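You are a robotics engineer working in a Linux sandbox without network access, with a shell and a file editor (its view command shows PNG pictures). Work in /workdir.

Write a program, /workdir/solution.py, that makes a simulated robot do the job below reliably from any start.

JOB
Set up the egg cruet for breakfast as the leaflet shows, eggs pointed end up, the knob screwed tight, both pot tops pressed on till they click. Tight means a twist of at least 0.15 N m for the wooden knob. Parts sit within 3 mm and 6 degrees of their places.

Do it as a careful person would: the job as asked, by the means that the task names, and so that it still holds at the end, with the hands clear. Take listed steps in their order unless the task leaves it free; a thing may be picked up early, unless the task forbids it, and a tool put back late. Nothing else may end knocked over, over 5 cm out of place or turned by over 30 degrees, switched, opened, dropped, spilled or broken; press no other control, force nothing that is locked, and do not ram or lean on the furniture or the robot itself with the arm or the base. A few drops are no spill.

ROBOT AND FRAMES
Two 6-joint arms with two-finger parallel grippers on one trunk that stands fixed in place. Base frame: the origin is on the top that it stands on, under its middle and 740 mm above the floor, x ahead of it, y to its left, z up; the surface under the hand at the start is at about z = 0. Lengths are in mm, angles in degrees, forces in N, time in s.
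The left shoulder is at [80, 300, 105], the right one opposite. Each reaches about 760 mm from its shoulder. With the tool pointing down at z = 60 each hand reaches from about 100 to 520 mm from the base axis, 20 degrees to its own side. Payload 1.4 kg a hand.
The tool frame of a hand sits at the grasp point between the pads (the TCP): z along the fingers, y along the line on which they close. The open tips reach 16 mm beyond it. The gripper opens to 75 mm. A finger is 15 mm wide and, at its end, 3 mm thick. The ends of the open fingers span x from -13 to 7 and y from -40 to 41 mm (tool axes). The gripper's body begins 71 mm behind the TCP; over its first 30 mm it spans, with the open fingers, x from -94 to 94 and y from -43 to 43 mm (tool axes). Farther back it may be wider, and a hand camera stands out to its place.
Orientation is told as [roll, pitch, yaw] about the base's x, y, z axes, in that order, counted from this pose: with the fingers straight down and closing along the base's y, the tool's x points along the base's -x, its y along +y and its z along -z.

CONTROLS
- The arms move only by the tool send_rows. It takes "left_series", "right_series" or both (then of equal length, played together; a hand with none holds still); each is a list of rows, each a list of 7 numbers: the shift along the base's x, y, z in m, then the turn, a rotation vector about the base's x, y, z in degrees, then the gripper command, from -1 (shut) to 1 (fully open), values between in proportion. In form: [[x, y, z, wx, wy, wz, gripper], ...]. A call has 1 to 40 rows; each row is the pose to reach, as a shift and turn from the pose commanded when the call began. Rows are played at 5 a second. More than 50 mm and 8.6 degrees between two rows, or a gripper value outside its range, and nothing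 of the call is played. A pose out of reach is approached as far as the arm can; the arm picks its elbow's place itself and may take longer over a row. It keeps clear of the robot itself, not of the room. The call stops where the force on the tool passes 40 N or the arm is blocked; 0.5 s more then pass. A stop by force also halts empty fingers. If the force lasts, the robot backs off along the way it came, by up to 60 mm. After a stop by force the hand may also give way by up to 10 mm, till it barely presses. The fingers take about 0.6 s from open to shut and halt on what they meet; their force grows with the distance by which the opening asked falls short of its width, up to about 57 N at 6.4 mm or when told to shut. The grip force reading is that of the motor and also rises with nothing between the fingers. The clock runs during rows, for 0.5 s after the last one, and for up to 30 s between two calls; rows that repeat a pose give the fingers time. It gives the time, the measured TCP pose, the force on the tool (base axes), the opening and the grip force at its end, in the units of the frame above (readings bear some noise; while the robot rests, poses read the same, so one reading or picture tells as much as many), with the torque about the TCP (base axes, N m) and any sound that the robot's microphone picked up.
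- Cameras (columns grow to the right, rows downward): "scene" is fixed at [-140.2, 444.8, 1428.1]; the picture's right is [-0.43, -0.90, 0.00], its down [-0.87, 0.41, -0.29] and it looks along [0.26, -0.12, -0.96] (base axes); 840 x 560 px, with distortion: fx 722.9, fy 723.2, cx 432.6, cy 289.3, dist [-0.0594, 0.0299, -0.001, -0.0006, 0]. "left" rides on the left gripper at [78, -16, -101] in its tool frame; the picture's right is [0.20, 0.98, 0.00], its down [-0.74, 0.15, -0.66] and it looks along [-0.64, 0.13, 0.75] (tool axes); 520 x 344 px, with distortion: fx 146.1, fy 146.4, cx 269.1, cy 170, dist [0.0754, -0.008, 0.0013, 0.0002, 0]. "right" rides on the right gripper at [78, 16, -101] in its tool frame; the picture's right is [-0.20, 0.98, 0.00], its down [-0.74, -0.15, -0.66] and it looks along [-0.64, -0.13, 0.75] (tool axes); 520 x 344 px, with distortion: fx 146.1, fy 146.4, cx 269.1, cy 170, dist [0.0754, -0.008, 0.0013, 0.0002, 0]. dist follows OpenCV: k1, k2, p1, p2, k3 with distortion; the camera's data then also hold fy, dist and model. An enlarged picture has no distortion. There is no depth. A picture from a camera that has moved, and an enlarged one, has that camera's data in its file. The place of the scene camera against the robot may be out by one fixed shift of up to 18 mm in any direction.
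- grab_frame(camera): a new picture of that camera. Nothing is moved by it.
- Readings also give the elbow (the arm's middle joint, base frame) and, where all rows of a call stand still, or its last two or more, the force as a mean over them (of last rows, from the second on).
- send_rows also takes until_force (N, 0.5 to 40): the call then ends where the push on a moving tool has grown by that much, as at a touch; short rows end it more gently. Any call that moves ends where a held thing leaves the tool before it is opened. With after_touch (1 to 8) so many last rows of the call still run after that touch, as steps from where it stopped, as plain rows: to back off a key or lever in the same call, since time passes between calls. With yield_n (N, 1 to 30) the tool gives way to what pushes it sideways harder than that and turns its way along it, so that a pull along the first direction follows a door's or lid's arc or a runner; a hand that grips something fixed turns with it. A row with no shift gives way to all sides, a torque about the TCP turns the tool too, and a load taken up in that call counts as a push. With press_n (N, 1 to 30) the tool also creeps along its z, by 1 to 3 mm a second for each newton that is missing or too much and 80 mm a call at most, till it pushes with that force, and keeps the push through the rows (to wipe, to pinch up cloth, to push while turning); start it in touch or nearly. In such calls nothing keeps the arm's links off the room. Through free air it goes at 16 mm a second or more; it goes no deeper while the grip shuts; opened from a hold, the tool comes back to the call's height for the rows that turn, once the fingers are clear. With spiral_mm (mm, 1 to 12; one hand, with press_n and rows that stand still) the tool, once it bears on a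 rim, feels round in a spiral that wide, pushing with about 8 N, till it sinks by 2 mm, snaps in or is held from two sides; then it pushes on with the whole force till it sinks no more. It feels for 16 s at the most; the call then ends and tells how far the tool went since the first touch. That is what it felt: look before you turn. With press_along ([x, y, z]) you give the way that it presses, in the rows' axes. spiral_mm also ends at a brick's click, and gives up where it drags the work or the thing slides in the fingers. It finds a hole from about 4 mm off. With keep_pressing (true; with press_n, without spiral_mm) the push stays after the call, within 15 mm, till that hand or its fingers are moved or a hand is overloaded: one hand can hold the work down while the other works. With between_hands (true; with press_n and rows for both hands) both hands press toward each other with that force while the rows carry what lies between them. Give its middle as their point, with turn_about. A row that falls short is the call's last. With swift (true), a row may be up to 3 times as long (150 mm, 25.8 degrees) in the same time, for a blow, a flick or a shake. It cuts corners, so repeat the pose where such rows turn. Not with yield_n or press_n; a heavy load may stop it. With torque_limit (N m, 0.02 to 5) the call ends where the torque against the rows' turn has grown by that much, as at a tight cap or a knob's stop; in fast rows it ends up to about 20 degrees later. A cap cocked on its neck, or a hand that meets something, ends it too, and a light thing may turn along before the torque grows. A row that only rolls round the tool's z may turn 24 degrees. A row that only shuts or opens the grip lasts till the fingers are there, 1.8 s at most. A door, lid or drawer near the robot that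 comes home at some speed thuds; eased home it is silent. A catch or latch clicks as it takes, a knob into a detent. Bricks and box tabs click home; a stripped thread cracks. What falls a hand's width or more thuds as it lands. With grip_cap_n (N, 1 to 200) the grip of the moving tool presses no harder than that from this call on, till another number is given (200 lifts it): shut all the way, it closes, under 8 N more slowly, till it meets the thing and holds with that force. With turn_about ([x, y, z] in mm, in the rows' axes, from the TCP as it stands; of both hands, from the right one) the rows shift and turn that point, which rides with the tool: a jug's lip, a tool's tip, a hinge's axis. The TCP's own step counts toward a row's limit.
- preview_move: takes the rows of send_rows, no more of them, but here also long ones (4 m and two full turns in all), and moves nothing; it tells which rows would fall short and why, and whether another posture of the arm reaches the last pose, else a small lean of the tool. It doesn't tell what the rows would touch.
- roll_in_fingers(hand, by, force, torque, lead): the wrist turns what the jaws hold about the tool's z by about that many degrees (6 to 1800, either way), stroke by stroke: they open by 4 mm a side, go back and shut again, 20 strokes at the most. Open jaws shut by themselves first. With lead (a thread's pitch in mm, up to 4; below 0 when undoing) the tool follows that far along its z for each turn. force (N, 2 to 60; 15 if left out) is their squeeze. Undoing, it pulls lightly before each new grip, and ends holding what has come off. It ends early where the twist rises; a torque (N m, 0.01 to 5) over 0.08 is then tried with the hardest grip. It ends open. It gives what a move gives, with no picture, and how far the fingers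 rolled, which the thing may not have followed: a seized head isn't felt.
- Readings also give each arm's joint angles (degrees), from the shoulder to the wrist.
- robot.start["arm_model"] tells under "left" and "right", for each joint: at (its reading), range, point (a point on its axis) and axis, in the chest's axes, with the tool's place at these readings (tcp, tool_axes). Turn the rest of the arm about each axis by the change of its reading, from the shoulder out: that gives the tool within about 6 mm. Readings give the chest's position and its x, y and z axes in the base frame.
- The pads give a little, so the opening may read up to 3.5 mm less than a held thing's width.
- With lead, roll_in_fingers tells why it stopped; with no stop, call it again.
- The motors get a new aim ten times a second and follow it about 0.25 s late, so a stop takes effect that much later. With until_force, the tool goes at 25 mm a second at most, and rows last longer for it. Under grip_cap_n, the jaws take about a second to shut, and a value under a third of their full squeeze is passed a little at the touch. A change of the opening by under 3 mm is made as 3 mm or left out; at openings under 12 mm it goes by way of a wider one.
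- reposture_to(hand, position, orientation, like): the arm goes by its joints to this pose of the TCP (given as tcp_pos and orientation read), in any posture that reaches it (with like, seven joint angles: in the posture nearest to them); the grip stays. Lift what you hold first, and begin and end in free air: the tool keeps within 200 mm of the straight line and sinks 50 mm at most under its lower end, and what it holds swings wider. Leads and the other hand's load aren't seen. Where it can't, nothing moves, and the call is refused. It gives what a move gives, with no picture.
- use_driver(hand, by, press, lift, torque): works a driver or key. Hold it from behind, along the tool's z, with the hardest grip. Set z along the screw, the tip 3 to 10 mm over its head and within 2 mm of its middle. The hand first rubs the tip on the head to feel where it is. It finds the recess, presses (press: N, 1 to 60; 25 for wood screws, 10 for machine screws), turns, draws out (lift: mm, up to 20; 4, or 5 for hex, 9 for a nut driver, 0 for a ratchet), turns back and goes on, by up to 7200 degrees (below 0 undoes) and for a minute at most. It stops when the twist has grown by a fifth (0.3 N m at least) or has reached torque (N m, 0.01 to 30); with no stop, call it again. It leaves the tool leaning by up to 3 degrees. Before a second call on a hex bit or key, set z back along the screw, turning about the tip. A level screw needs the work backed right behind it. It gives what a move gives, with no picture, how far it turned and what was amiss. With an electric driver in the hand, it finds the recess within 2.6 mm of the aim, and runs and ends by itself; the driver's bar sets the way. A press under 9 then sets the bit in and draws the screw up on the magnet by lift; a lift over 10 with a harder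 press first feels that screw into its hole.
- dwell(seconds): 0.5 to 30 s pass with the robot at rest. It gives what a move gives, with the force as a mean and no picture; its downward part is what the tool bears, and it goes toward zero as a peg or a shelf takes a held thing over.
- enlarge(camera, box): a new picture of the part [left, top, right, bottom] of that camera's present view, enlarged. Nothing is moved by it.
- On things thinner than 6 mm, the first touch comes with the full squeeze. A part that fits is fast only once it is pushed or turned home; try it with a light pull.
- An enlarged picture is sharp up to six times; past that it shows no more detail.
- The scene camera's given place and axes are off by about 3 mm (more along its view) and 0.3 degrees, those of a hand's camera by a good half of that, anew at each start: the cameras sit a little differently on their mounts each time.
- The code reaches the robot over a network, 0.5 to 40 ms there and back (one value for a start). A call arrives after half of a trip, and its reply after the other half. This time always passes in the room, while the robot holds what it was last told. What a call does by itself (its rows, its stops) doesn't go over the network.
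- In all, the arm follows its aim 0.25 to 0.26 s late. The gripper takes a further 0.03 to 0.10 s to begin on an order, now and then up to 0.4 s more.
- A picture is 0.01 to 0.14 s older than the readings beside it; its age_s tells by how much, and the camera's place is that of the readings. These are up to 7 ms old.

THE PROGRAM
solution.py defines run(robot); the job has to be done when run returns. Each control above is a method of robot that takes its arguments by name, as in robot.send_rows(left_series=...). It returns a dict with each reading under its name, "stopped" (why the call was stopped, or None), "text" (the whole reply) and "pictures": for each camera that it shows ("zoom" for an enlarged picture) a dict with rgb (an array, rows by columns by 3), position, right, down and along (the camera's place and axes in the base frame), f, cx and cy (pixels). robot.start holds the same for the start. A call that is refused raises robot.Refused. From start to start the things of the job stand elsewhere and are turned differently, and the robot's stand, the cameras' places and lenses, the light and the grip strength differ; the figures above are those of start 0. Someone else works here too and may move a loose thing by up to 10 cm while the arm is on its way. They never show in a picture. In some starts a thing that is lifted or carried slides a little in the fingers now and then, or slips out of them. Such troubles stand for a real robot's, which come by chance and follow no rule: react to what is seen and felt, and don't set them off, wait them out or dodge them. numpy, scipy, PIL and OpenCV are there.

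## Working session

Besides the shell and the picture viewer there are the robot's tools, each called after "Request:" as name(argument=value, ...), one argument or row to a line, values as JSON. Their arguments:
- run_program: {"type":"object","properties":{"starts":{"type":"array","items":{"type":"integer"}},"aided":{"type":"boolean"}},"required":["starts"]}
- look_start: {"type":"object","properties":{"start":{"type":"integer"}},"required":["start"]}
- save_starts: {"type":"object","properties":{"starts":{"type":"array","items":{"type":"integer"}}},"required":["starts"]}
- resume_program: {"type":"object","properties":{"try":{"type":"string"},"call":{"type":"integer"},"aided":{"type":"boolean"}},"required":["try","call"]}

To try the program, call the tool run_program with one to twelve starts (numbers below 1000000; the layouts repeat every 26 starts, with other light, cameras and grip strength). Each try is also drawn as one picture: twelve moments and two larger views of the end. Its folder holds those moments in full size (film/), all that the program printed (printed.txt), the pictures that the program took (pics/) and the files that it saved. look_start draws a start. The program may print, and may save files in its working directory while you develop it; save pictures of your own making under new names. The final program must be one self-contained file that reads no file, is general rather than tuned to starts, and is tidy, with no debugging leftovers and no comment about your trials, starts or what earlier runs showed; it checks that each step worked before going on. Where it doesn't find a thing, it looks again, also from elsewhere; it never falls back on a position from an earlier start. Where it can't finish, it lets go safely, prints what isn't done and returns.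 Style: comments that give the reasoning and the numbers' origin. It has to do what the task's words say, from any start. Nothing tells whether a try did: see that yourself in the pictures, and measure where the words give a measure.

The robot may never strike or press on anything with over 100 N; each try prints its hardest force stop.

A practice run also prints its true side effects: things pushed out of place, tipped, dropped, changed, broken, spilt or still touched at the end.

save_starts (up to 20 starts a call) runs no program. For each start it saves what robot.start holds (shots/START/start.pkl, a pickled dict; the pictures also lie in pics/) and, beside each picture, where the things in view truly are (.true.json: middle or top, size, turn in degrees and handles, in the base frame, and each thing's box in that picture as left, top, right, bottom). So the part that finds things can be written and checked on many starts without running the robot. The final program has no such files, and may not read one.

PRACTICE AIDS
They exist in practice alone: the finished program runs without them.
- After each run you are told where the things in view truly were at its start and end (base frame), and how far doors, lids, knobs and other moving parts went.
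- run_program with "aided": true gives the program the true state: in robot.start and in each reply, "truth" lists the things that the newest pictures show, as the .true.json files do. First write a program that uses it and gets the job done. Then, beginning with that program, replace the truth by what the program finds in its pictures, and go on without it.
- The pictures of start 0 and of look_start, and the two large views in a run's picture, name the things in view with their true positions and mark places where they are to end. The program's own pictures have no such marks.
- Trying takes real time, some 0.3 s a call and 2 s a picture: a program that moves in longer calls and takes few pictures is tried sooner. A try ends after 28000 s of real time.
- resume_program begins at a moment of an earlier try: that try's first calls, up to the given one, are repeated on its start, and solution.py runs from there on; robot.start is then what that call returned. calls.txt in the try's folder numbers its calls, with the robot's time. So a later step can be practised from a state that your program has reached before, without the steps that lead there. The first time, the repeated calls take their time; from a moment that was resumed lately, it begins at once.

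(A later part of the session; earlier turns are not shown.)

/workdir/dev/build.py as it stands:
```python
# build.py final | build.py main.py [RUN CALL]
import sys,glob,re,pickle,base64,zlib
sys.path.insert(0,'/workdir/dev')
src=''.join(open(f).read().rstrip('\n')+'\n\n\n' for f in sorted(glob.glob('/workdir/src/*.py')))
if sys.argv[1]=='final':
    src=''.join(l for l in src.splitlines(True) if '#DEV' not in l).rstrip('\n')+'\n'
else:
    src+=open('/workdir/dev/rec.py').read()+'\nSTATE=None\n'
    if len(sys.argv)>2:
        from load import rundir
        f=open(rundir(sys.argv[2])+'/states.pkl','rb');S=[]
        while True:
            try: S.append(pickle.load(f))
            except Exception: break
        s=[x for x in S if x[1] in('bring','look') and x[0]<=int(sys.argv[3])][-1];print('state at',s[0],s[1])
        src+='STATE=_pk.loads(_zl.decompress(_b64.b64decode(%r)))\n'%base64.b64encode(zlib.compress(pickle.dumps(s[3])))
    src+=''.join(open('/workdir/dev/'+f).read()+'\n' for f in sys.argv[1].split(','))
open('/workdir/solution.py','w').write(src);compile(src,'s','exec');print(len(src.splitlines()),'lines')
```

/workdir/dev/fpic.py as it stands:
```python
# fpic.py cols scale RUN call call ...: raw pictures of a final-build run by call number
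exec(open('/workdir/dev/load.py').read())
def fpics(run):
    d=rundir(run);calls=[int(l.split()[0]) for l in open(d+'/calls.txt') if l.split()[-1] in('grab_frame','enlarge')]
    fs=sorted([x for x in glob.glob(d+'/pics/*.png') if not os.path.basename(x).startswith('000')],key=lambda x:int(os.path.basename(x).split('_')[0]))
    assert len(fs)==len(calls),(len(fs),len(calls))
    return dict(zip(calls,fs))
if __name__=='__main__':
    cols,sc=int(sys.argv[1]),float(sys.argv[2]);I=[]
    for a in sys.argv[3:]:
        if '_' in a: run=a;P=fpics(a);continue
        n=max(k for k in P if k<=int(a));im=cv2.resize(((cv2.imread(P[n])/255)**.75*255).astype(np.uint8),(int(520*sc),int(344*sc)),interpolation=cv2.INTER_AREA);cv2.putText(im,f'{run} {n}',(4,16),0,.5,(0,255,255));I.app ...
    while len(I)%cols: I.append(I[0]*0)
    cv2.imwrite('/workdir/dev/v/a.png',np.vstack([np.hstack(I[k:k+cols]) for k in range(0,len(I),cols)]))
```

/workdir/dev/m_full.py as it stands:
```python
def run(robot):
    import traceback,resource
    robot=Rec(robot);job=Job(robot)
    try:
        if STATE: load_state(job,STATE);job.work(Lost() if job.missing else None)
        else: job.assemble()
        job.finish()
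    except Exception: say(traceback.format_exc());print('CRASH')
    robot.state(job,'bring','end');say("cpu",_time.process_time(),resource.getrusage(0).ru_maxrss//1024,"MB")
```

View /workdir/runs/040_start254/film.png

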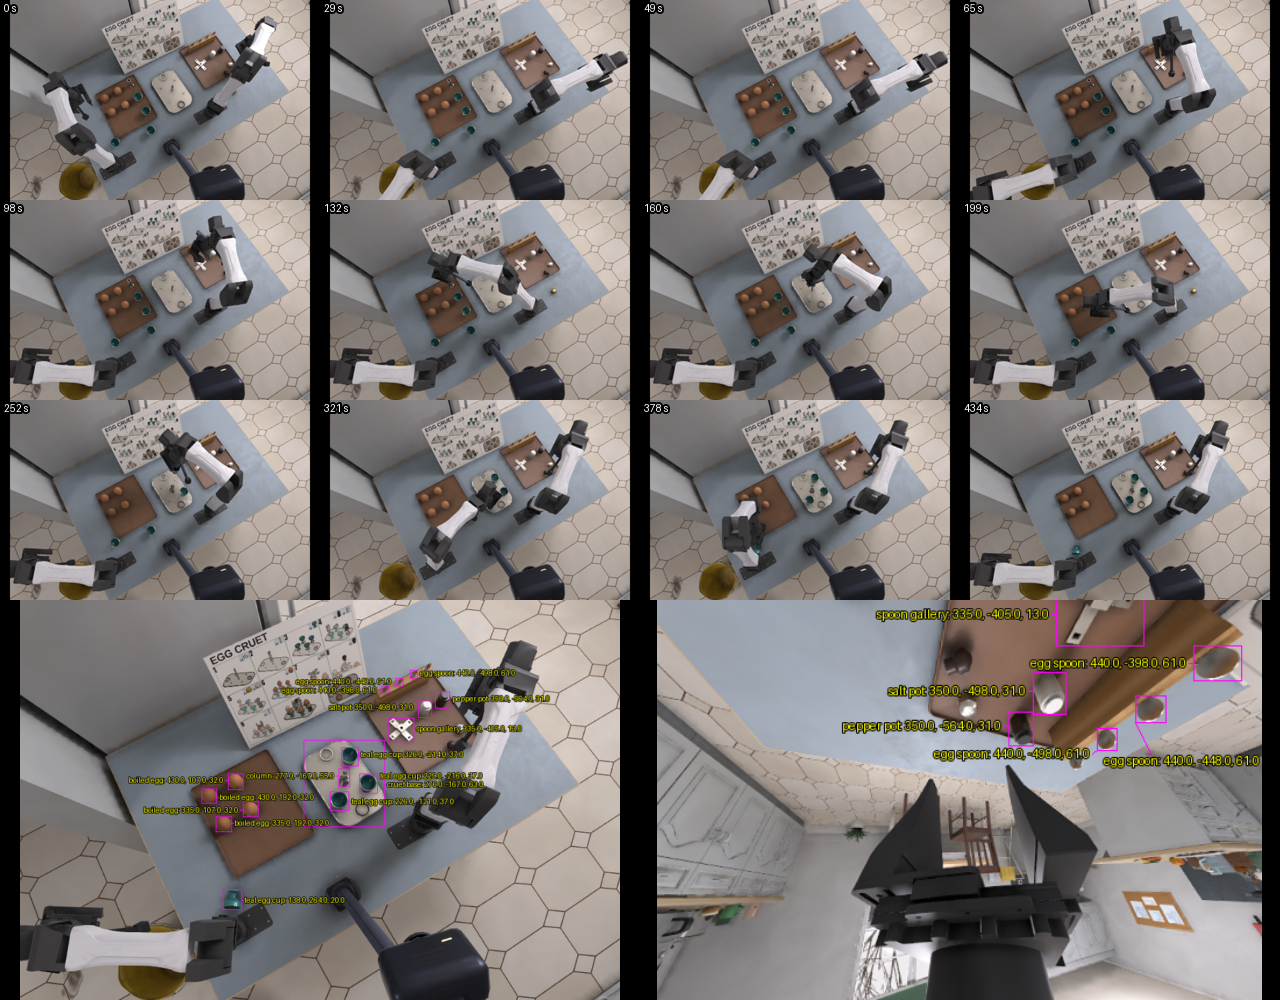

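```bash
cd /workdir; rm -f dev/v/a.png; python dev/fpic.py 4 0.75 40_254 222 225 226 230 235 239 240 243 246 249 252 255 258 261 264 278; cat src/b_shapes.py src/c_vision.py
```

```text
# ---------------------------------------------------------------- shapes

class Solid:
    """An (r, z) outline swept round the z axis, round a rectangle (`core`), or with mitred corners.

    The outline runs anticlockwise: out along the bottom, up the side, in along the top.
    """

    def __init__(self, outline, core=(0.0, 0.0), mitred=False, at=(0, 0, 0), axes=np.eye(3), crease=40.0):
        self.outline = np.array(outline, float)
        self.core, self.mitred, self.crease = np.array(core, float), mitred, crease
        self.at, self.inverse = np.array(at, float), inv(axes)
        corners = np.array([[1, 1], [-1, 1], [-1, -1], [1, -1]], float)
        if mitred:
            centres, spokes = corners * self.core, corners
        else:
            quarter = np.linspace(0, np.pi / 2, 18, endpoint=bool(self.core.any()))
            angles = np.concatenate([quarter + k * np.pi / 2 for k in range(4)])
            centres, spokes = np.repeat(corners * self.core, 18, axis=0), np.c_[np.cos(angles), np.sin(angles)]
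        r, z = self.outline.T
        xy = centres + r[:, None, None] * spokes
        mesh = np.dstack([xy, np.repeat(z[:, None], len(spokes), 1)]) @ np.transpose(axes) + self.at
        dr, dz = (np.roll(self.outline, -1, 0) - self.outline).T
        out = unit(spokes + np.roll(spokes, -1, 0))
        normal = unit(np.dstack([dz[:, None, None] * out, np.repeat(-dr[:, None], len(out), 1)]) @ self.inverse)
        ring = np.repeat((r > 0)[:, None], len(out), 1)
        meridian = ring | np.roll(ring, -1, 0)
        a = np.r_[mesh[ring], mesh[meridian]]
        b = np.r_[np.roll(mesh, -1, 1)[ring], np.roll(mesh, -1, 0)[meridian]]
        n1 = np.r_[normal[ring], normal[meridian]]
        n2 = np.r_[np.roll(normal, 1, 0)[ring], np.roll(normal, 1, 1)[meridian]]
        bend = np.degrees(np.arccos(np.clip((n1 * n2).sum(1), -1, 1)))
        pieces = np.ceil(norm(b - a, axis=1) / 9.7).astype(int) * (bend > 0.01)
        i = np.repeat(np.arange(len(a)), pieces)
        self.step = (b - a)[i] / pieces[i, None]
        self.start = a[i] + self.step * (np.arange(len(i)) - np.repeat(np.cumsum(pieces) - pieces, pieces))[:, None]
        self.n1, self.n2, self.sharp = n1[i], n2[i], bend[i] > crease
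        self.low, self.high = mesh.min((0, 1)), mesh.max((0, 1))
        self.table = None

    def carried(self, pose):
        return Solid(self.outline, self.core, self.mitred, carry(pose, [self.at])[0], pose[:3, :3] @ inv(self.inverse), self.crease)

    def edges(self, eye):
        """Indices of the edge pieces that are outline or a visible crease from `eye`."""
        sight = eye - self.start
        front1, front2 = (sight * self.n1).sum(1) > 0, (sight * self.n2).sum(1) > 0
        return np.flatnonzero((front1 != front2) | (self.sharp & front1))

    def distance(self, points):
        """Signed distance, read from a table over (r, z) with 0.2 mm cells."""
        if self.table is None:
            self.z0 = self.outline[:, 1].min() - 4.0
            size = ((self.outline.max(0) + 4.0 - [0, self.z0]) * 5).astype(int)
            mask = np.zeros(size[::-1], np.uint8)
            cv2.fillPoly(mask, [np.round((self.outline - [0, self.z0]) * 5).astype(np.int32)], 1)
            self.table = (ndimage.distance_transform_edt(1 - mask) - np.maximum(ndimage.distance_transform_edt(mask) - 1, 0)) / 5
        p = (points - self.at) @ self.inverse.T
        x, y = np.maximum(np.abs(p[..., 0]) - self.core[0], 0), np.maximum(np.abs(p[..., 1]) - self.core[1], 0)
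        r, z = (np.maximum(x, y) if self.mitred else np.hypot(x, y)) * 5, (p[..., 2] - self.z0) * 5
        ri, zi = np.minimum(r, self.table.shape[1] - 1), np.clip(z, 0, self.table.shape[0] - 1)
        return self.table[(zi + 0.5).astype(int), (ri + 0.5).astype(int)] + np.hypot(r - ri, z - zi) / 5


class Hull:
    """A convex solid that only hides things or gets in their way."""

    def __init__(self, points):
        self.points = np.array(points, float)
        self.planes = np.unique(ConvexHull(self.points).equations.round(6), axis=0)
        self.low, self.high = self.points.min(0), self.points.max(0)

    def distance(self, points):
        return (points @ self.planes[:, :3].T + self.planes[:, 3]).max(-1)


def box(half_x, half_y, z0, z1, **more):
    r = min(half_x, half_y)
    return Solid([(0, z0), (r, z0), (r, z1), (0, z1)], (half_x - r, half_y - r), True, **more)


def blocked(solid, points, eye, margin):
    """Which sight lines from `points` to `eye` pass through the solid, grown by `margin`."""
    ray = eye - points
    ray[ray == 0] = 1e-9
    grow = max(margin, 0.0)
    t1, t2 = (solid.low - grow - points) / ray, (solid.high + grow - points) / ray
    enter, leave = np.maximum(np.minimum(t1, t2).max(1), 0), np.minimum(np.maximum(t1, t2).min(1), 1)
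    hit = leave > enter
    if hit.any():
        t = enter[hit, None] + (leave - enter)[hit, None] * np.linspace(0.02, 0.98, 28)
        hit[hit] = solid.distance(points[hit, None] + t[..., None] * ray[hit, None]).min(1) < margin
    return hit


class Thing:
    """Solids with a pose. `doubt` is how far that may be off: x, y, z in mm, then the turns in degrees."""

    def __init__(self, kind, pose=np.eye(4), doubt=(0.0,) * 6, solids=None, margin=-0.3, name=None):
        self.kind, self.name, self.pose = kind, name or kind, pose
        self.doubt, self.margin = np.array(doubt, float), margin
        self.solids = solids or SHAPES.get(kind)
        self.parent = self.seat = None
        self.score, self.count, self.colour, self.known = 0.0, 0, np.zeros(3), True

    @property
    def p(self):
        return self.pose[:3, 3]

    @property
    def R(self):
        return self.pose[:3, :3]

    @property
    def root(self):
        """The lowest thing of the stack that this one sits in."""
        return self.seat.host.root if self.seat else self

    def local(self, points):
        return (points - self.p) @ self.R

    def world(self, points):
        return np.asarray(points, float) @ self.R.T + self.p

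    def hides(self, points, eye):
        points, eye = self.local(points), self.local(eye)
        return np.any([blocked(s, points, eye, self.margin) for s in self.solids], axis=0)

    def distance(self, points):
        points = self.local(points)
        return np.min([s.distance(points) for s in self.solids], axis=0)

    def skin(self, spacing):
        return np.concatenate([skin(s, spacing) for s in self.solids])


class Seat:
    """A place for a part, fixed to a host; the last `depth` mm of the way into it are guided."""

    def __init__(self, host, local, depth=0.0):
        self.host, self.local, self.depth = host, local, depth

    def __eq__(self, other):
        return other is not None and self.host is other.host and np.allclose(self.local, other.local)

    @property
    def pose(self):
        return self.host.pose @ self.local


@functools.lru_cache(maxsize=200)
def skin(solid, spacing):
    """Points on a solid's surface, about `spacing` apart."""
    fine = min(spacing, max(1.5, (solid.high - solid.low).min() / 12))
    points = grid(*[np.linspace(a, b, int((b - a) / fine) + 2) for a, b in zip(solid.low, solid.high)])
    depth = -np.concatenate([solid.distance(some) for some in np.array_split(points, 8)])
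    points = points[(depth > -0.5) & (depth < fine)]
    return points[np.unique(np.round(points / spacing), axis=0, return_index=True)[1]] if spacing > fine else points


def egg_outline():
    s = np.sin(np.radians(np.linspace(-90, 90, 37)))
    return np.c_[20.68 * np.sqrt(1 - s * s) * (1 - 0.11 * s), 27.5 * (1 + s)]


# All sizes were measured in enlarged pictures of the parts. Each part's frame is under its middle, z up.
PLATE, RING_X, PEG_XY, ROD_TOP, SLOT_X, COLLAR, TRAY_FLOOR = 14.0, 98.0, 48.0, 125.0, 36.0, 72.0, 4.0
KNOB_HOME = 113.0  # over the table: plate 14, column 82, gallery 17
SHAPES = {
    "base": [Solid([(0, 8), (45.5, 8), (45.5, 14.3), (44, 15.3), (42.5, 14.3), (42.5, PLATE), (0, PLATE)], (79, 34), crease=80),
             box(3.75, 3.75, PLATE, 111.4),
             Solid([(0, 111.4), (2.85, 111.4), (2.85, ROD_TOP - 1), (1.85, ROD_TOP), (0, ROD_TOP)], crease=80)]
    + [Solid([(16.5, PLATE), (19.7, PLATE), (19.7, 23.2), (16.5, 23.2)], at=(x, 0, 0)) for x in (RING_X, -RING_X)]
    + [Solid([(0, PLATE), (3.5, PLATE), (3.5, 25.8), (2.3, 27), (0, 27)], at=p) for p in PEG_XY * grid((1, -1), (1, -1), 0)],
    "tray": [Solid([(0, 0), (10.6, 0), (12.4, 9.2), (10.9, 10.4), (9.4, 9.2), (8.4, 5.5), (6.4, TRAY_FLOOR), (0, TRAY_FLOOR)],
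                   (137.7, 117.7), crease=89)],
    "column": [Solid([(5.8, 0), (15, 0), (15, 3), (8.8, 8.3), (8.8, 37.7), (12.1, 40.5), (8.8, 48), (8.8, 75.9), (11, 82), (5.8, 82)],
                     crease=20)],
    "cup": [Solid([(0, 0), (16.8, 0), (16.8, 3.1), (7.65, 9), (7.65, 19.5), (16.1, 26.7), (22.2, 33), (23.9, 41), (24.25, 45),
                   (21.3, 45), (19, 34), (11, 27), (0, 27)], crease=70)],
    "egg": [Solid(egg_outline())],
    "nest": [Solid([(13.7, 0), (16.2, 0), (22.5, 11.7), (19.4, 11.7)])],
    "pot": [Solid([(0, 0), (15, 0), (16, 1), (16, 45), (15, 46), (12, 46), (12, 52.8), (10.8, 54), (0, 54)], crease=60)],
    "top": [Solid([(0, 0), (16, 0), (16, 12.7), (14.5, 15.85), (9, 19.4), (0, 20)], crease=70)],
    "knob": [Solid([(0, 0), (8.9, 0), (8.9, 13.7), (12.85, 16.1), (12.85, 26.8), (12.5, 27.8), (3.4, 35.2), (0, 35.2)], crease=85)],
    "gallery": [box(42.5, 9, 0, 6), box(9, 42.5, 0, 6), Solid([(4.1, 0), (10.55, 0), (10.55, 17), (4.1, 17)], mitred=True)]
    + [Solid([(2.67, 5.95), (2.68, 5.95), (2.67, 6)], (0, 2.33), True, SLOT_X * R[:, 0], R, 179)
       for R in rot(np.outer(range(0, 360, 90), Z))],
    "block": [box(10.9, 94.8, 0, 75.8)],
    "spoon": [Solid([(0, 0), (10.6, 0), (10.6, 1.2), (8, 3.8), (4, 5.5), (0, 6)], at=(-2.75, 0, 89.7),
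                    axes=np.array([[0, 0, 1], [1, 0, 0], [0, 1.49, 0]]), crease=70),
              box(1.6, 7.4, COLLAR, COLLAR + 3.5),
              Solid([(0, 0), (1.7, 0), (3.2, 4.5), (3.2, COLLAR), (0, COLLAR)], mitred=True, axes=np.diag([0.41, 1, 1]))]
    # The handle's tip is small but must find the slot, so it is listed thrice more to weigh in the fit.
    + [Solid([(0, 0), (1.7, 0), (3.2, 4.5), (0, 12)], mitred=True, axes=np.diag([0.41, 1, 1]), crease=179)] * 3,
    "leaflet": [box(1.5, 210.4, 0, 302.5)],
    "stand": [Solid([(0, 0), (55, 0), (55, 45), (42, 45), (42, 90), (0, 90)]), box(55, 70, 470, 690, at=(-110, 0, 0)),
              Solid([(0, 0), (22, 0), (22, 430), (0, 430)], at=(0, 0, 70), axes=rot(-19 * Y))]
    + [box(35, 100, 0, 3, at=(60, y, 0)) for y in (300, -300)]
    + [Solid([(0, 0), (38, 0), (38, 70), (50, 70), (50, 145), (0, 145)], at=(60, y, 0)) for y in (300, -300)],
}

# A finger's sections along the tool's z: z, then x from and to, then y from and to, counted out from the pad.
FINGER = np.array([(16, -5, 4, 0, 3), (-8, -19, 8, 0, 6.5), (-24, -36, 9.5, 0.8, 11), (-40, -55, 11, 1.5, 18), (-62, -95, 12, 3, 27)])
PALM = [Hull(grid((-95, 14), (-44, 44), (-62, -100))), Hull(grid((-78, -10), (-34, 34), (-100, -200)))]
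LENS = Hull(grid((68, 98), (-32, 32), (-90, -125)))


def fingertips(width):
    """The last 40 mm of both fingers as they look in a picture, in the tool's frame."""
    return [Thing("finger", frame((1.21, side * (width / 2 + 1.33), 14.46)),
                  solids=[Solid([(0, -39.5), (4.47, -39.5), (1.39, 0), (0, 0)], (-0.612, 0), True,
                                axes=np.array([[6.88, 0, 0.542], [0, 1, -0.1085 * side], [0, 0, 1]]), crease=179)])
            for side in (1, -1)]


def hand_solids(width):
    return PALM + [Hull([(x, side * (width / 2 + y), row[0]) for row in pair for x in row[1:3] for y in row[3:]])
                   for side in (1, -1) for pair in zip(FINGER, FINGER[1:])]


@functools.lru_cache(maxsize=None)
def hand_points(width):
    """Points on the hand, close together near the tips, for finding what it would touch."""
    points = []
    for z in (16, 11, 5, -2, -10, -18, -27, -36, -45, -54, -62):
        x0, x1, y0, y1 = (np.interp(-z, -FINGER[:, 0], column) for column in FINGER.T[1:])
        sides = np.outer((1, -1), (width / 2 + y0, width / 2 + y1)).ravel()
        points.append(grid(np.linspace(x0, x1, int((x1 - x0) / 12) + 2), sides, z))
    return np.concatenate(points + [skin(PALM[0], 20.0), skin(PALM[1], 30.0), skin(LENS, 18.0), LENS.points, PALM[0].points])


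class Relief:
    """The height of everything on the table. The hand always comes from above, so that is all it must know."""

    CELL, CORNER, SIZE = 2.0, np.array([-500.0, -1000.0]), (700, 1000)

    def __init__(self, things):
        self.maps = {0: np.zeros(self.SIZE, np.float32)}
        for thing in things:
            points = thing.world(thing.skin(1.5))
            np.maximum.at(self.maps[0], self.cells(points), points[:, 2].astype(np.float32))

    def cells(self, points):
        cell = np.clip(((points[..., :2] - self.CORNER) / self.CELL + 0.5).astype(int), 0, np.array(self.SIZE) - 1)
        return cell[..., 0], cell[..., 1]

    def gap(self, points, margin):
        """How high each point is over the highest thing within `margin` of it."""
        if margin not in self.maps:
            disc = cv2.getStructuringElement(cv2.MORPH_ELLIPSE, (2 * int(margin / self.CELL) + 1,) * 2)
            self.maps[margin] = cv2.dilate(self.maps[0], disc)
        return points[..., 2] - self.maps[margin][self.cells(points)]


# ---------------------------------------------------------------- fitting shapes to pictures

def camera_pose(data):
    return frame(data["position"], rot(rotvec(np.c_[data["right"], data["down"], data["along"]])))


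class Picture:
    """One image and its lens. `camera` is the pose, shared by pictures taken from one place."""

    def __init__(self, data, camera, gains=1.0):
        self.rgb, self.camera = np.float32(data["rgb"]) * np.float32(gains), camera
        self.f = np.array([data["f"], data.get("fy", data["f"])], float)
        self.centre = np.array([data["cx"], data["cy"]], float) - 0.5
        self.dist = np.array(data.get("dist", np.zeros(5)), float)
        self.size = np.array(self.rgb.shape[1::-1])
        self.maps = {}
        # A root makes edges in dark and bright parts count alike; colour counts extra, as shine hardly alters it.
        r, g, b = cv2.split(np.sqrt(cv2.GaussianBlur(self.rgb, (0, 0), 0.8) + 12.0) * 22.0)
        self.image = cv2.merge([(r + g + b) / 3, 1.1 * (r - g), 0.6 * (r + g - 2 * b)])

    def project(self, points):
        p = self.camera.local(points)
        depth = np.maximum(p[..., 2], 1.0)
        x, y = p[..., 0] / depth, p[..., 1] / depth
        k1, k2, p1, p2, k3 = self.dist
        # The lens polynomial folds back beyond the picture's corners.
        r2 = np.minimum(x * x + y * y, 0.3 * ((self.size / self.f) ** 2).sum())
        gain = 1 + r2 * (k1 + r2 * (k2 + r2 * k3)) + np.clip(2 * p1 * y + 2 * p2 * x, -0.05, 0.05)
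        return np.stack([x * gain + p2 * r2, y * gain + p1 * r2], -1) * self.f + self.centre

    def holds(self, pixels, border=3):
        return ((pixels > border) & (pixels < self.size - 1 - border)).all(-1)

    def sample(self, pixels):
        maps = np.clip(pixels, -9, 3000).astype(np.float32)
        return cv2.remap(self.image, maps, None, cv2.INTER_LINEAR, borderMode=cv2.BORDER_REPLICATE)

    def shows(self, points, screens):
        seen = self.holds(self.project(points))
        for screen in screens:
            if seen.any():
                seen[seen] = ~screen.hides(points[seen], self.camera.p)
        return seen

    def rgb_at(self, points):
        pixels = np.clip(self.project(points) + 0.5, 0, self.size - 1).astype(int)
        return self.rgb[pixels[..., 1], pixels[..., 0]]

    def balance(self, greys):
        """The gains of red, green and blue that take out the colour cast of camera and light, given points that are grey."""
        rgb = self.rgb_at(greys) + 1.0
        return np.percentile(rgb[:, 1:2] / rgb, range(35, 66, 5), axis=0).mean(0)

    def colours(self, points):
        """Brightness against the picture's, redness and yellowness; as logarithms, so the exposure drops out."""
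        r, g, b = np.moveaxis(np.log(self.rgb_at(points) + 8.0), -1, 0)
        return np.stack([g - np.log(np.median(self.rgb[::8, ::8, 1]) + 8.0), r - g, g - b], -1)

    def edge_maps(self, slop):
        """For eight directions: is there such an edge within `slop` pixels, more than is usual around here? In percent."""
        if slop not in self.maps:
            gx, gy = (cv2.Scharr(self.image, -1, *order, scale=1 / 32) for order in ((1, 0), (0, 1)))
            xx, yy, xy = (gx * gx).sum(2), (gy * gy).sum(2), (gx * gy).sum(2)
            power, angle = np.hypot(xx - yy, 2 * xy), np.degrees(np.arctan2(2 * xy, xx - yy)) / 2
            clear = power / (power + 3.5 ** 2 + 0.5 * cv2.dilate(power, np.ones((3, 3)))) * 1.5
            maps = []
            for k in range(8):
                m = (clear * np.exp(-(wrap(angle - 22.5 * k, 180.0) / 22.0) ** 2)).astype(np.float32)
                m = cv2.dilate(m, cv2.getStructuringElement(cv2.MORPH_ELLIPSE, (2 * slop - 1,) * 2))
                maps.append(np.pad(cv2.GaussianBlur(m, (0, 0), 0.6 * slop) - 0.7 * cv2.blur(m, (10 * slop + 5,) * 2), 1))
            self.maps[slop] = np.array([np.rint(100 * m).astype(np.int8) for m in maps])
        return self.maps[slop]

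    def outline(self, thing, spacing):
        """Points every `spacing` pixels on the thing's edges, with their directions, in its own frame."""
        eye = thing.local(self.camera.p)
        chosen = [s.edges(eye) for s in thing.solids]
        start = np.concatenate([s.start[i] for s, i in zip(thing.solids, chosen)])
        step = np.concatenate([s.step[i] for s, i in zip(thing.solids, chosen)])
        a, b = self.project(thing.world(start)), self.project(thing.world(start + step))
        length = norm(b - a, axis=1) * (self.holds(a, -25) & self.holds(b, -25))
        end = np.cumsum(length)
        marks = np.arange(spacing / 2, end.max(initial=0.0), spacing)
        i = np.searchsorted(end, marks)
        self.picked = (chosen, i, 1 - (end[i] - marks) / length[i])  #DEV
        return start[i] + step[i] * (1 - (end[i] - marks) / length[i])[:, None], unit(step[i])


class Edges:
    """The visible model edges of some things in one picture."""

    def __init__(self, picture, things, screens, spacing=4.0):
        self.picture, self.things = picture, things
        parts = [picture.outline(t, spacing) for t in things]
        owner = np.concatenate([np.full(len(p), k) for k, (p, _) in enumerate(parts)])
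        local = np.concatenate([p for p, _ in parts])
        world = np.concatenate([t.world(p) for t, (p, _) in zip(things, parts)])
        along = np.concatenate([d @ t.R.T for t, (_, d) in zip(things, parts)])
        seen = picture.shows(world, dict.fromkeys([*things, *screens]))
        self.seen = seen  #DEV
        self.owner, self.local, self.pixels = owner[seen], local[seen], picture.project(world[seen])
        self.along = unit(picture.project(world[seen] + 0.2 * along[seen]) - self.pixels)
        self.across = self.along[:, ::-1] * [1, -1]

    def world(self):
        R, p = np.array([t.R for t in self.things]), np.array([t.p for t in self.things])
        return np.einsum("nij,nj->ni", R[self.owner], self.local) + p[self.owner]

    def matches(self, pixels, slop):
        """How well each edge point would fit at other pixels, of which there may be many sets."""
        maps = self.picture.edge_maps(slop)
        way = np.round(np.degrees(np.arctan2(self.across[:, 1], self.across[:, 0])) / 22.5).astype(int) % 8
        column, row = (np.clip(pixels[..., k] + 1.5, 0, int(self.picture.size[k]) + 1).astype(np.int32) for k in (0, 1))
        return maps.take((way.astype(np.int32) * maps.shape[1] + row) * maps.shape[2] + column) / np.float32(100)

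    def support(self, pixels, slop):
        return self.matches(pixels, slop).mean(-1)

    def weakest_support(self):
        """The support of the edges that run in the worst direction. A table's edge bears out only one direction."""
        weighted = self.across * self.matches(self.pixels, 2)[:, None]
        return linalg.eigvalsh(weighted.T @ self.across, self.across.T @ self.across + np.eye(2))[0]

    def measure(self, reach):
        """For each point the clearest picture edges within `reach` pixels that run the same way."""
        steps = np.arange(-reach - 1.5, reach + 1.6, 0.5)
        line = self.pixels[:, None] + steps[:, None] * self.across[:, None]
        strips = [self.picture.sample(line + k * self.along[:, None]) for k in (-1.5, 0.0, 1.5)]
        mean = sum(strips) / 3
        slope = norm(mean[:, 2:] - mean[:, :-2], axis=2)
        skew = norm(strips[2] - strips[0], axis=2)[:, 1:-1] / 3
        before, here, after = slope[:, :-2], slope[:, 1:-1], slope[:, 2:]
        clear = here ** 2 / (here ** 2 + 3.0 ** 2) * np.exp(-(skew[:, 1:-1] / (0.45 * here + 0.5)) ** 2)
        clear *= (here >= before) & (here > after)
        place = steps[2:-2] + 0.25 * (after - before) / np.maximum(2 * here - before - after, 1e-6)
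        best = np.argsort(-clear, axis=1)[:, :5]
        self.clear, self.place = np.take_along_axis(clear, best, 1), np.take_along_axis(place, best, 1)
        self.place[self.clear == 0] = 0.0


def spread_of(body):
    return np.diag(body.doubt) if body.doubt.ndim == 1 else body.doubt


def fit(pictures, things, screens, free, blur=(3.0, 1.5, 0.8)):
    """Moves the `free` cameras and things, each within its doubt, till the model's edges lie on the pictures'.

    `blur` is how many pixels off an edge may lie, round by round. Returns the share of edges that were found.
    """
    spread = linalg.block_diag(*[spread_of(body) for body in free])
    spread = spread[:, spread.any(0)]
    state = np.zeros(spread.shape[1])
    for width in blur:
        sets = [e for e in (Edges(p, things, screens) for p in pictures) if len(e.owner)]
        for edges in sets:
            edges.measure(np.ceil(2.5 * width + 1))
        for _ in range(5):
            H, g = np.eye(len(state)), -state
            found, count = np.zeros(len(things)), np.zeros(len(things))
            for edges in sets:
                picture, points = edges.picture, edges.world()
                pixels = picture.project(points)
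                pull = np.stack([((picture.project(points + 0.1 * d) - pixels) * edges.across).sum(1) * 10 for d in np.eye(3)], 1)
                miss = edges.place - ((pixels - edges.pixels) * edges.across).sum(1)[:, None]
                # The shapes are known to about 0.12 mm, which counts where a pixel is smaller than that.
                variance = width ** 2 + (0.12 * norm(pull, axis=1)) ** 2
                match = edges.clear * np.exp(-0.5 * miss ** 2 / variance[:, None])
                weight = match.sum(1) / (match.sum(1) + 0.25)
                miss = (match ** 2 * miss).sum(1) / np.maximum((match ** 2).sum(1), 1e-12)
                J = np.zeros((len(points), 6 * len(free)))
                for k, body in enumerate(free):
                    sign = np.array([body in (t, t.parent) for t in things])[edges.owner] - float(body is picture.camera)
                    rows = sign != 0
                    if rows.any():
                        J[rows, 6 * k:6 * k + 6] = sign[rows, None] * np.c_[pull[rows], np.radians(np.cross(points[rows] - body.p, pull[rows]))]
                J = J @ spread
                number = np.bincount(edges.owner, minlength=len(things))
                found += np.bincount(edges.owner, match.max(1), len(things))
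                count += number
                # Neighbouring points err together, so a long outline doesn't count in proportion.
                weight /= variance * np.sqrt(1 + number[edges.owner] / 40)
                H, g = H + J.T @ (J * weight[:, None]), g + J.T @ (weight * miss)
            step = np.linalg.solve(H, g)
            state = state + step
            for body, by in zip(free, (spread @ step).reshape(-1, 6)):
                if by.any():
                    move = moved(body.pose, by) @ inv(body.pose)
                    for rider in [body] + [t for t in dict.fromkeys([*things, *screens]) if t.parent is body]:
                        rider.pose = move @ rider.pose
    covariance = spread @ np.linalg.solve(H, spread.T)
    for k, body in enumerate(free):
        body.covariance = covariance[6 * k:6 * k + 6, 6 * k:6 * k + 6]
    for thing, hits, number in zip(things, found, count):
        thing.score, thing.count = hits / max(number, 1), number
    return found.sum() / max(count.sum(), 1)


def swivel_search(picture, things, screens, pivot, span):
    """The likeliest turns of the camera about `pivot`, up to `span` degrees about each axis."""
    edges = Edges(picture, things, screens, spacing=5.0)
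    arm = edges.world() - pivot
    flow = np.array([picture.project(pivot + arm @ rot(d)) - edges.pixels for d in np.eye(3)])
    turns = grid(*[np.arange(-span, span + 0.1, 1.0)] * 3)
    score = edges.support(edges.pixels + np.tensordot(turns, flow, 1), 3)
    best = []
    for _ in range(4):
        best.append(turns[np.argmax(score)])
        score[norm(turns - best[-1], axis=1) < 2.5] = -9
    return best


SCATTER = np.random.default_rng(0).normal(size=(5000, 6)) * np.linspace(0.3, 1.6, 5000)[:, None]


def hunt(pictures, thing, screens):
    """For a thing that is farther off than `fit` can pull it: tries poses all over its doubt and keeps the best."""
    def attempt(pose):
        thing.pose = pose
        return fit(pictures, [thing], screens, [thing]) + 0.04 * (pose is start)

    start, edges = thing.pose, Edges(pictures[-1], [thing], screens, spacing=7.0)
    tries = [start]
    if len(edges.owner) > 5:
        poses = moved(start, SCATTER @ spread_of(thing).T)
        tries += list(poses[np.argsort(-edges.support(pictures[-1].project(carry(poses, edges.local)), 3))[:4]])
    attempt(max(tries, key=attempt))
```

View /workdir/dev/v/a.png

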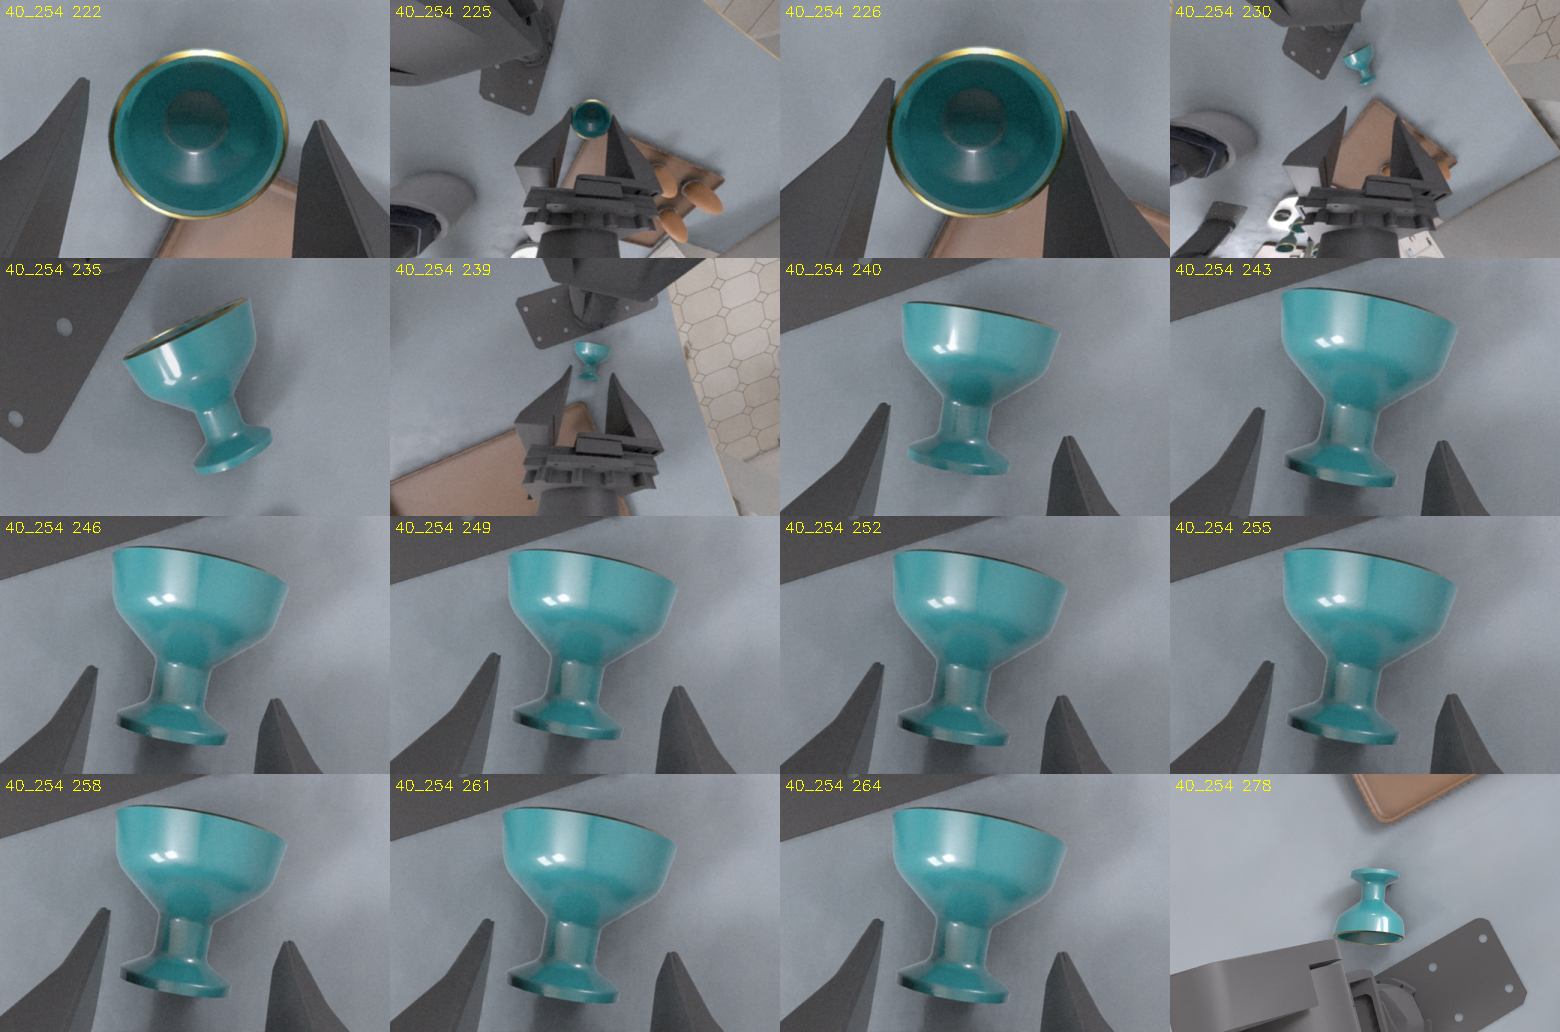

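```bash
cd /workdir
python dev/build.py m_full.py; cat dev/m_drop.py; cat dev/t50.py; cat dev/mc.sh
```

```text
2179 lines
class Clumsy(Job):
    """practice only: lets parts go in mid air, and mislays the base in its own mind, to try the recovery"""
    def follow(s,arm,corners):
        if arm.held and arm.held.kind in s.drops:
            s.drops.remove(arm.held.kind);name=arm.held.name
            R=rows_along(corners,.7);arm.play(R[:s.rng.integers(3,9) if s.rng.random()<.7 else s.rng.integers(3,max(len(R),4))]);say('DROP',name,(arm.tool@arm.in_hand)[:3,3])
            arm.set_jaws(arm.width+12);arm.set_jaws(0.);arm.rest=np.eye(4)
            raise Slipped(f'the {name} has slipped out')
        Job.follow(s,arm,corners)
    def place(s,move):
        if move.thing.kind==s.shove:
            s.shove=None;b=s.one('base');a=s.rng.uniform(2,4.3);d=s.rng.uniform(30,90)
            m=moved(b.pose,np.array([d*np.cos(a),d*np.sin(a),0,0,0,s.rng.uniform(-20,20)]))@inv(b.pose);say('SHOVE',change(b.pose,m@b.pose))
            for t in s.parts:
                if t.root is b: t.pose=m@t.pose
            move=plan(s,move.thing,move.goal)._replace(seat=move.goal)
        Job.place(s,move)
def run(robot):
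    import traceback,resource
    robot=Rec(robot);job=Clumsy(robot);job.rng=rng=np.random.default_rng(int(abs(sum(robot.start['pictures']['scene']['position']))*100))
    job.drops=[k for k in GRIPS if rng.random()<(.9 if k=='spoon' else .6 if k=='egg' else .3)];job.shove=rng.choice([None]);say('DROPS',job.drops,job.shove)
    try:
        job.assemble()
        job.finish()
    except Exception: say(traceback.format_exc());print('CRASH')
    robot.state(job,'bring','end');say("cpu",_time.process_time(),resource.getrusage(0).ru_maxrss//1024,"MB")
# random drop poses along the carry; saves them, to be judged by t51
src=open('/workdir/dev/t21.py').read();exec(src[:src.index('def dry')])
rng=np.random.default_rng(1);cases=[]
def clash(job,t,pose):
    pts=carry(pose,t.skin(4.))
    return any(o.distance(pts).min()<(-1.2 if o.kind in('tray','base') else 0.) for o in job.things+[job.stand] if o is not t and norm((o.p-pose[:3,3])[:2])<400 or o is job.stand)
for s in map(int,sys.argv[1:]):
    try: job=world(s)
    except Exception as e: print(s,e);continue
    job.tight=True
    while True:
        x=next(job.open_steps(),None)
        if not x or not x[1]: break
        t,goal=x[1][0],x[2][rng.integers(len(x[2]))];src_p=t.p.copy();t.seat=None
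        for k in range(200):
            p=src_p+rng.uniform(0,1)*(goal.pose[:3,3]-src_p) if rng.random()<.6 else (src_p if rng.random()<.4 else goal.pose[:3,3])
            p=p+rng.normal(size=3)*(25+k/4)
            tilt=rng.choice(LYING[t.kind]) if rng.random()<(1 if t.kind in('egg','spoon') else .3 if t.kind=='gallery' else .75) else 0
            R=turn(Z,rng.uniform(0,360))@resting(t.kind,int(tilt));pose=frame(job.floor(p))@R
            if clash(job,t,pose): continue
            if 30<abs(tilt)<150 and t.kind in ROUND:
                d=pose[:3,1]*rng.choice([-1,1])
                for _ in range(rng.integers(0,30)):
                    q=frame(job.floor(p+2*d))@R
                    if clash(job,t,q): break
                    p=p+2*d;pose=q
            t.pose=pose;cases.append((s,dump_state(job),job.parts.index(t),x[0],dict(job.steps())[x[0]].index(goal)));break
        t.pose=goal.pose;t.seat=goal
pickle.dump(cases,open('/workdir/dev/drops.pkl','wb'));print(len(cases))
# mc.sh IN OUT : re-plans the cases that were infinite in IN
A=$(grep "cost inf" $1 | awk 'NR%2{printf $1","}'); B=$(grep "cost inf" $1 | awk 'NR%2==0{printf $1","}')
(timeout 560 python dev/t51.py "[$A]" > /tmp/d0.txt 2>&1 & timeout 560 python dev/t51.py "[$B]" > /tmp/d1.txt 2>&1; wait); cat /tmp/d0.txt /tmp/d1.txt | sort -n > $2
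awk '{k=$3" "$4" fl"$6; n[k]++; if ($0~/cost inf/) f[k]++} END {for (k in n) print k, f[k]+0"/"n[k]}' $2 | sort | tr '\n' ';'; echo; grep -c "cost inf" $2; wc -l $2; tail -n 3 $2
```

Request:
run_program(
  starts=[254,253],
  aided=true,
)

```text
start 254: the program ran to its end; ended at 1502 s after 1081 calls; force stops 0; side effects: none; picture: runs/041_start254/film.png
truly, at the start (base frame, mm): cruet base middle [276.0, -167.0, 63.0], turned -178.0 degrees; column middle [430.0, 22.0, 45.0], turned -90.0 degrees; teal egg cup middle [172.0, 248.0, 23.0], turned 76.0 degrees; boiled egg middle [335.0, 192.0, 32.0], turned -90.0 degrees; teal egg cup middle [134.0, 51.0, 23.0], turned -79.0 degrees; boiled egg middle [335.0, 107.0, 32.0], turned -90.0 degrees; teal egg cup middle [240.0, 22.0, 27.0], turned -90.0 degrees; boiled egg middle [430.0, 192.0, 32.0], turned -90.0 degrees; teal egg cup middle [335.0, 22.0, 27.0], turned -90.0 degrees; boiled egg middle [430.0, 107.0, 32.0], turned -90.0 degrees; salt pot middle [350.0, -498.0, 31.0], turned -90.0 degrees; pepper pot middle [350.0, -564.0, 31.0], turned -90.0 degrees; spoon gallery middle [335.0, -405.0, 13.0], turned -78.0 degrees; egg spoon middle [440.0, -398.0, 61.0], turned -90.0 degrees; egg spoon middle [440.0, -448.0, 61.0], turned -90.0 degrees; egg spoon middle [440.0, -498.0, 61.0], turned -90.0 degrees
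truly, at the end (base frame, mm): cruet base middle [276.0, -167.0, 63.0], turned -178.0 degrees; column middle [276.0, -167.0, 55.0], turned -74.0 degrees; teal egg cup middle [322.0, -118.0, 37.0], turned -143.0 degrees; boiled egg middle [225.0, -121.0, 67.0], turned -147.0 degrees; teal egg cup middle [226.0, -121.0, 37.0], turned 0.0 degrees; boiled egg middle [229.0, -216.0, 67.0], turned -87.0 degrees; teal egg cup middle [229.0, -216.0, 37.0], turned -89.0 degrees; boiled egg middle [322.0, -119.0, 67.0], turned -133.0 degrees; teal egg cup middle [326.0, -213.0, 37.0], turned -134.0 degrees; boiled egg middle [327.0, -212.0, 67.0], turned -104.0 degrees; salt pot middle [374.0, -164.0, 41.0], turned -12.0 degrees; pepper pot middle [178.0, -171.0, 41.0], turned -40.0 degrees; spoon gallery middle [276.0, -167.0, 104.0], turned -88.0 degrees; egg spoon middle [275.0, -131.0, 83.0], turned -178.0 degrees; egg spoon middle [278.0, -204.0, 83.0], turned 1.0 degrees; egg spoon middle [312.0, -167.0, 83.0], turned 92.0 degrees
Setback: the gold is not where it was
The cruet is set up.

start 253: the program ran to its end; ended at 1565 s after 1161 calls; force stops 0; side effects: none; picture: runs/041_start253/film.png
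truly, at the start (base frame, mm): cruet base middle [322.0, 122.0, 63.0], turned -88.0 degrees; column middle [430.0, 322.0, 45.0], turned -90.0 degrees; teal egg cup middle [105.0, 520.0, 23.0], turned -63.0 degrees; boiled egg middle [335.0, 492.0, 32.0], turned -90.0 degrees; teal egg cup middle [257.0, 427.0, 27.0], turned 76.0 degrees; boiled egg middle [335.0, 407.0, 32.0], turned -90.0 degrees; teal egg cup middle [240.0, 322.0, 27.0], turned -90.0 degrees; boiled egg middle [430.0, 492.0, 32.0], turned -90.0 degrees; teal egg cup middle [335.0, 322.0, 27.0], turned -90.0 degrees; boiled egg middle [430.0, 407.0, 32.0], turned -90.0 degrees; salt pot middle [350.0, -198.0, 31.0], turned -90.0 degrees; pepper pot middle [350.0, -264.0, 31.0], turned -90.0 degrees; spoon gallery middle [335.0, -105.0, 13.0], turned -78.0 degrees; egg spoon middle [440.0, -98.0, 61.0], turned -90.0 degrees; egg spoon middle [440.0, -148.0, 61.0], turned -90.0 degrees; egg spoon middle [440.0, -198.0, 61.0], turned -90.0 degrees
truly, at the end (base frame, mm): cruet base middle [322.0, 122.0, 63.0], turned -88.0 degrees; column middle [323.0, 121.0, 55.0], turned -178.0 degrees; teal egg cup middle [372.0, 75.0, 37.0], turned 166.0 degrees; boiled egg middle [272.0, 167.0, 67.0], turned -150.0 degrees; teal egg cup middle [276.0, 71.0, 37.0], turned -41.0 degrees; boiled egg middle [276.0, 71.0, 67.0], turned -147.0 degrees; teal egg cup middle [272.0, 167.0, 37.0], turned -161.0 degrees; boiled egg middle [372.0, 75.0, 67.0], turned -151.0 degrees; teal egg cup middle [369.0, 172.0, 37.0], turned -87.0 degrees; boiled egg middle [369.0, 171.0, 67.0], turned -133.0 degrees; salt pot middle [318.0, 219.0, 41.0], turned -61.0 degrees; pepper pot middle [326.0, 23.0, 41.0], turned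 -57.0 degrees; spoon gallery middle [322.0, 122.0, 104.0], turned 2.0 degrees; egg spoon middle [321.0, 157.0, 83.0], turned -179.0 degrees; egg spoon middle [324.0, 86.0, 83.0], turned 2.0 degrees; egg spoon middle [287.0, 120.0, 83.0], turned -88.0 degrees
Setback: the right hand does not come to its mark
Setback: the right hand does not come to its mark
Setback: the spoon has slipped out
The cruet is set up.
```

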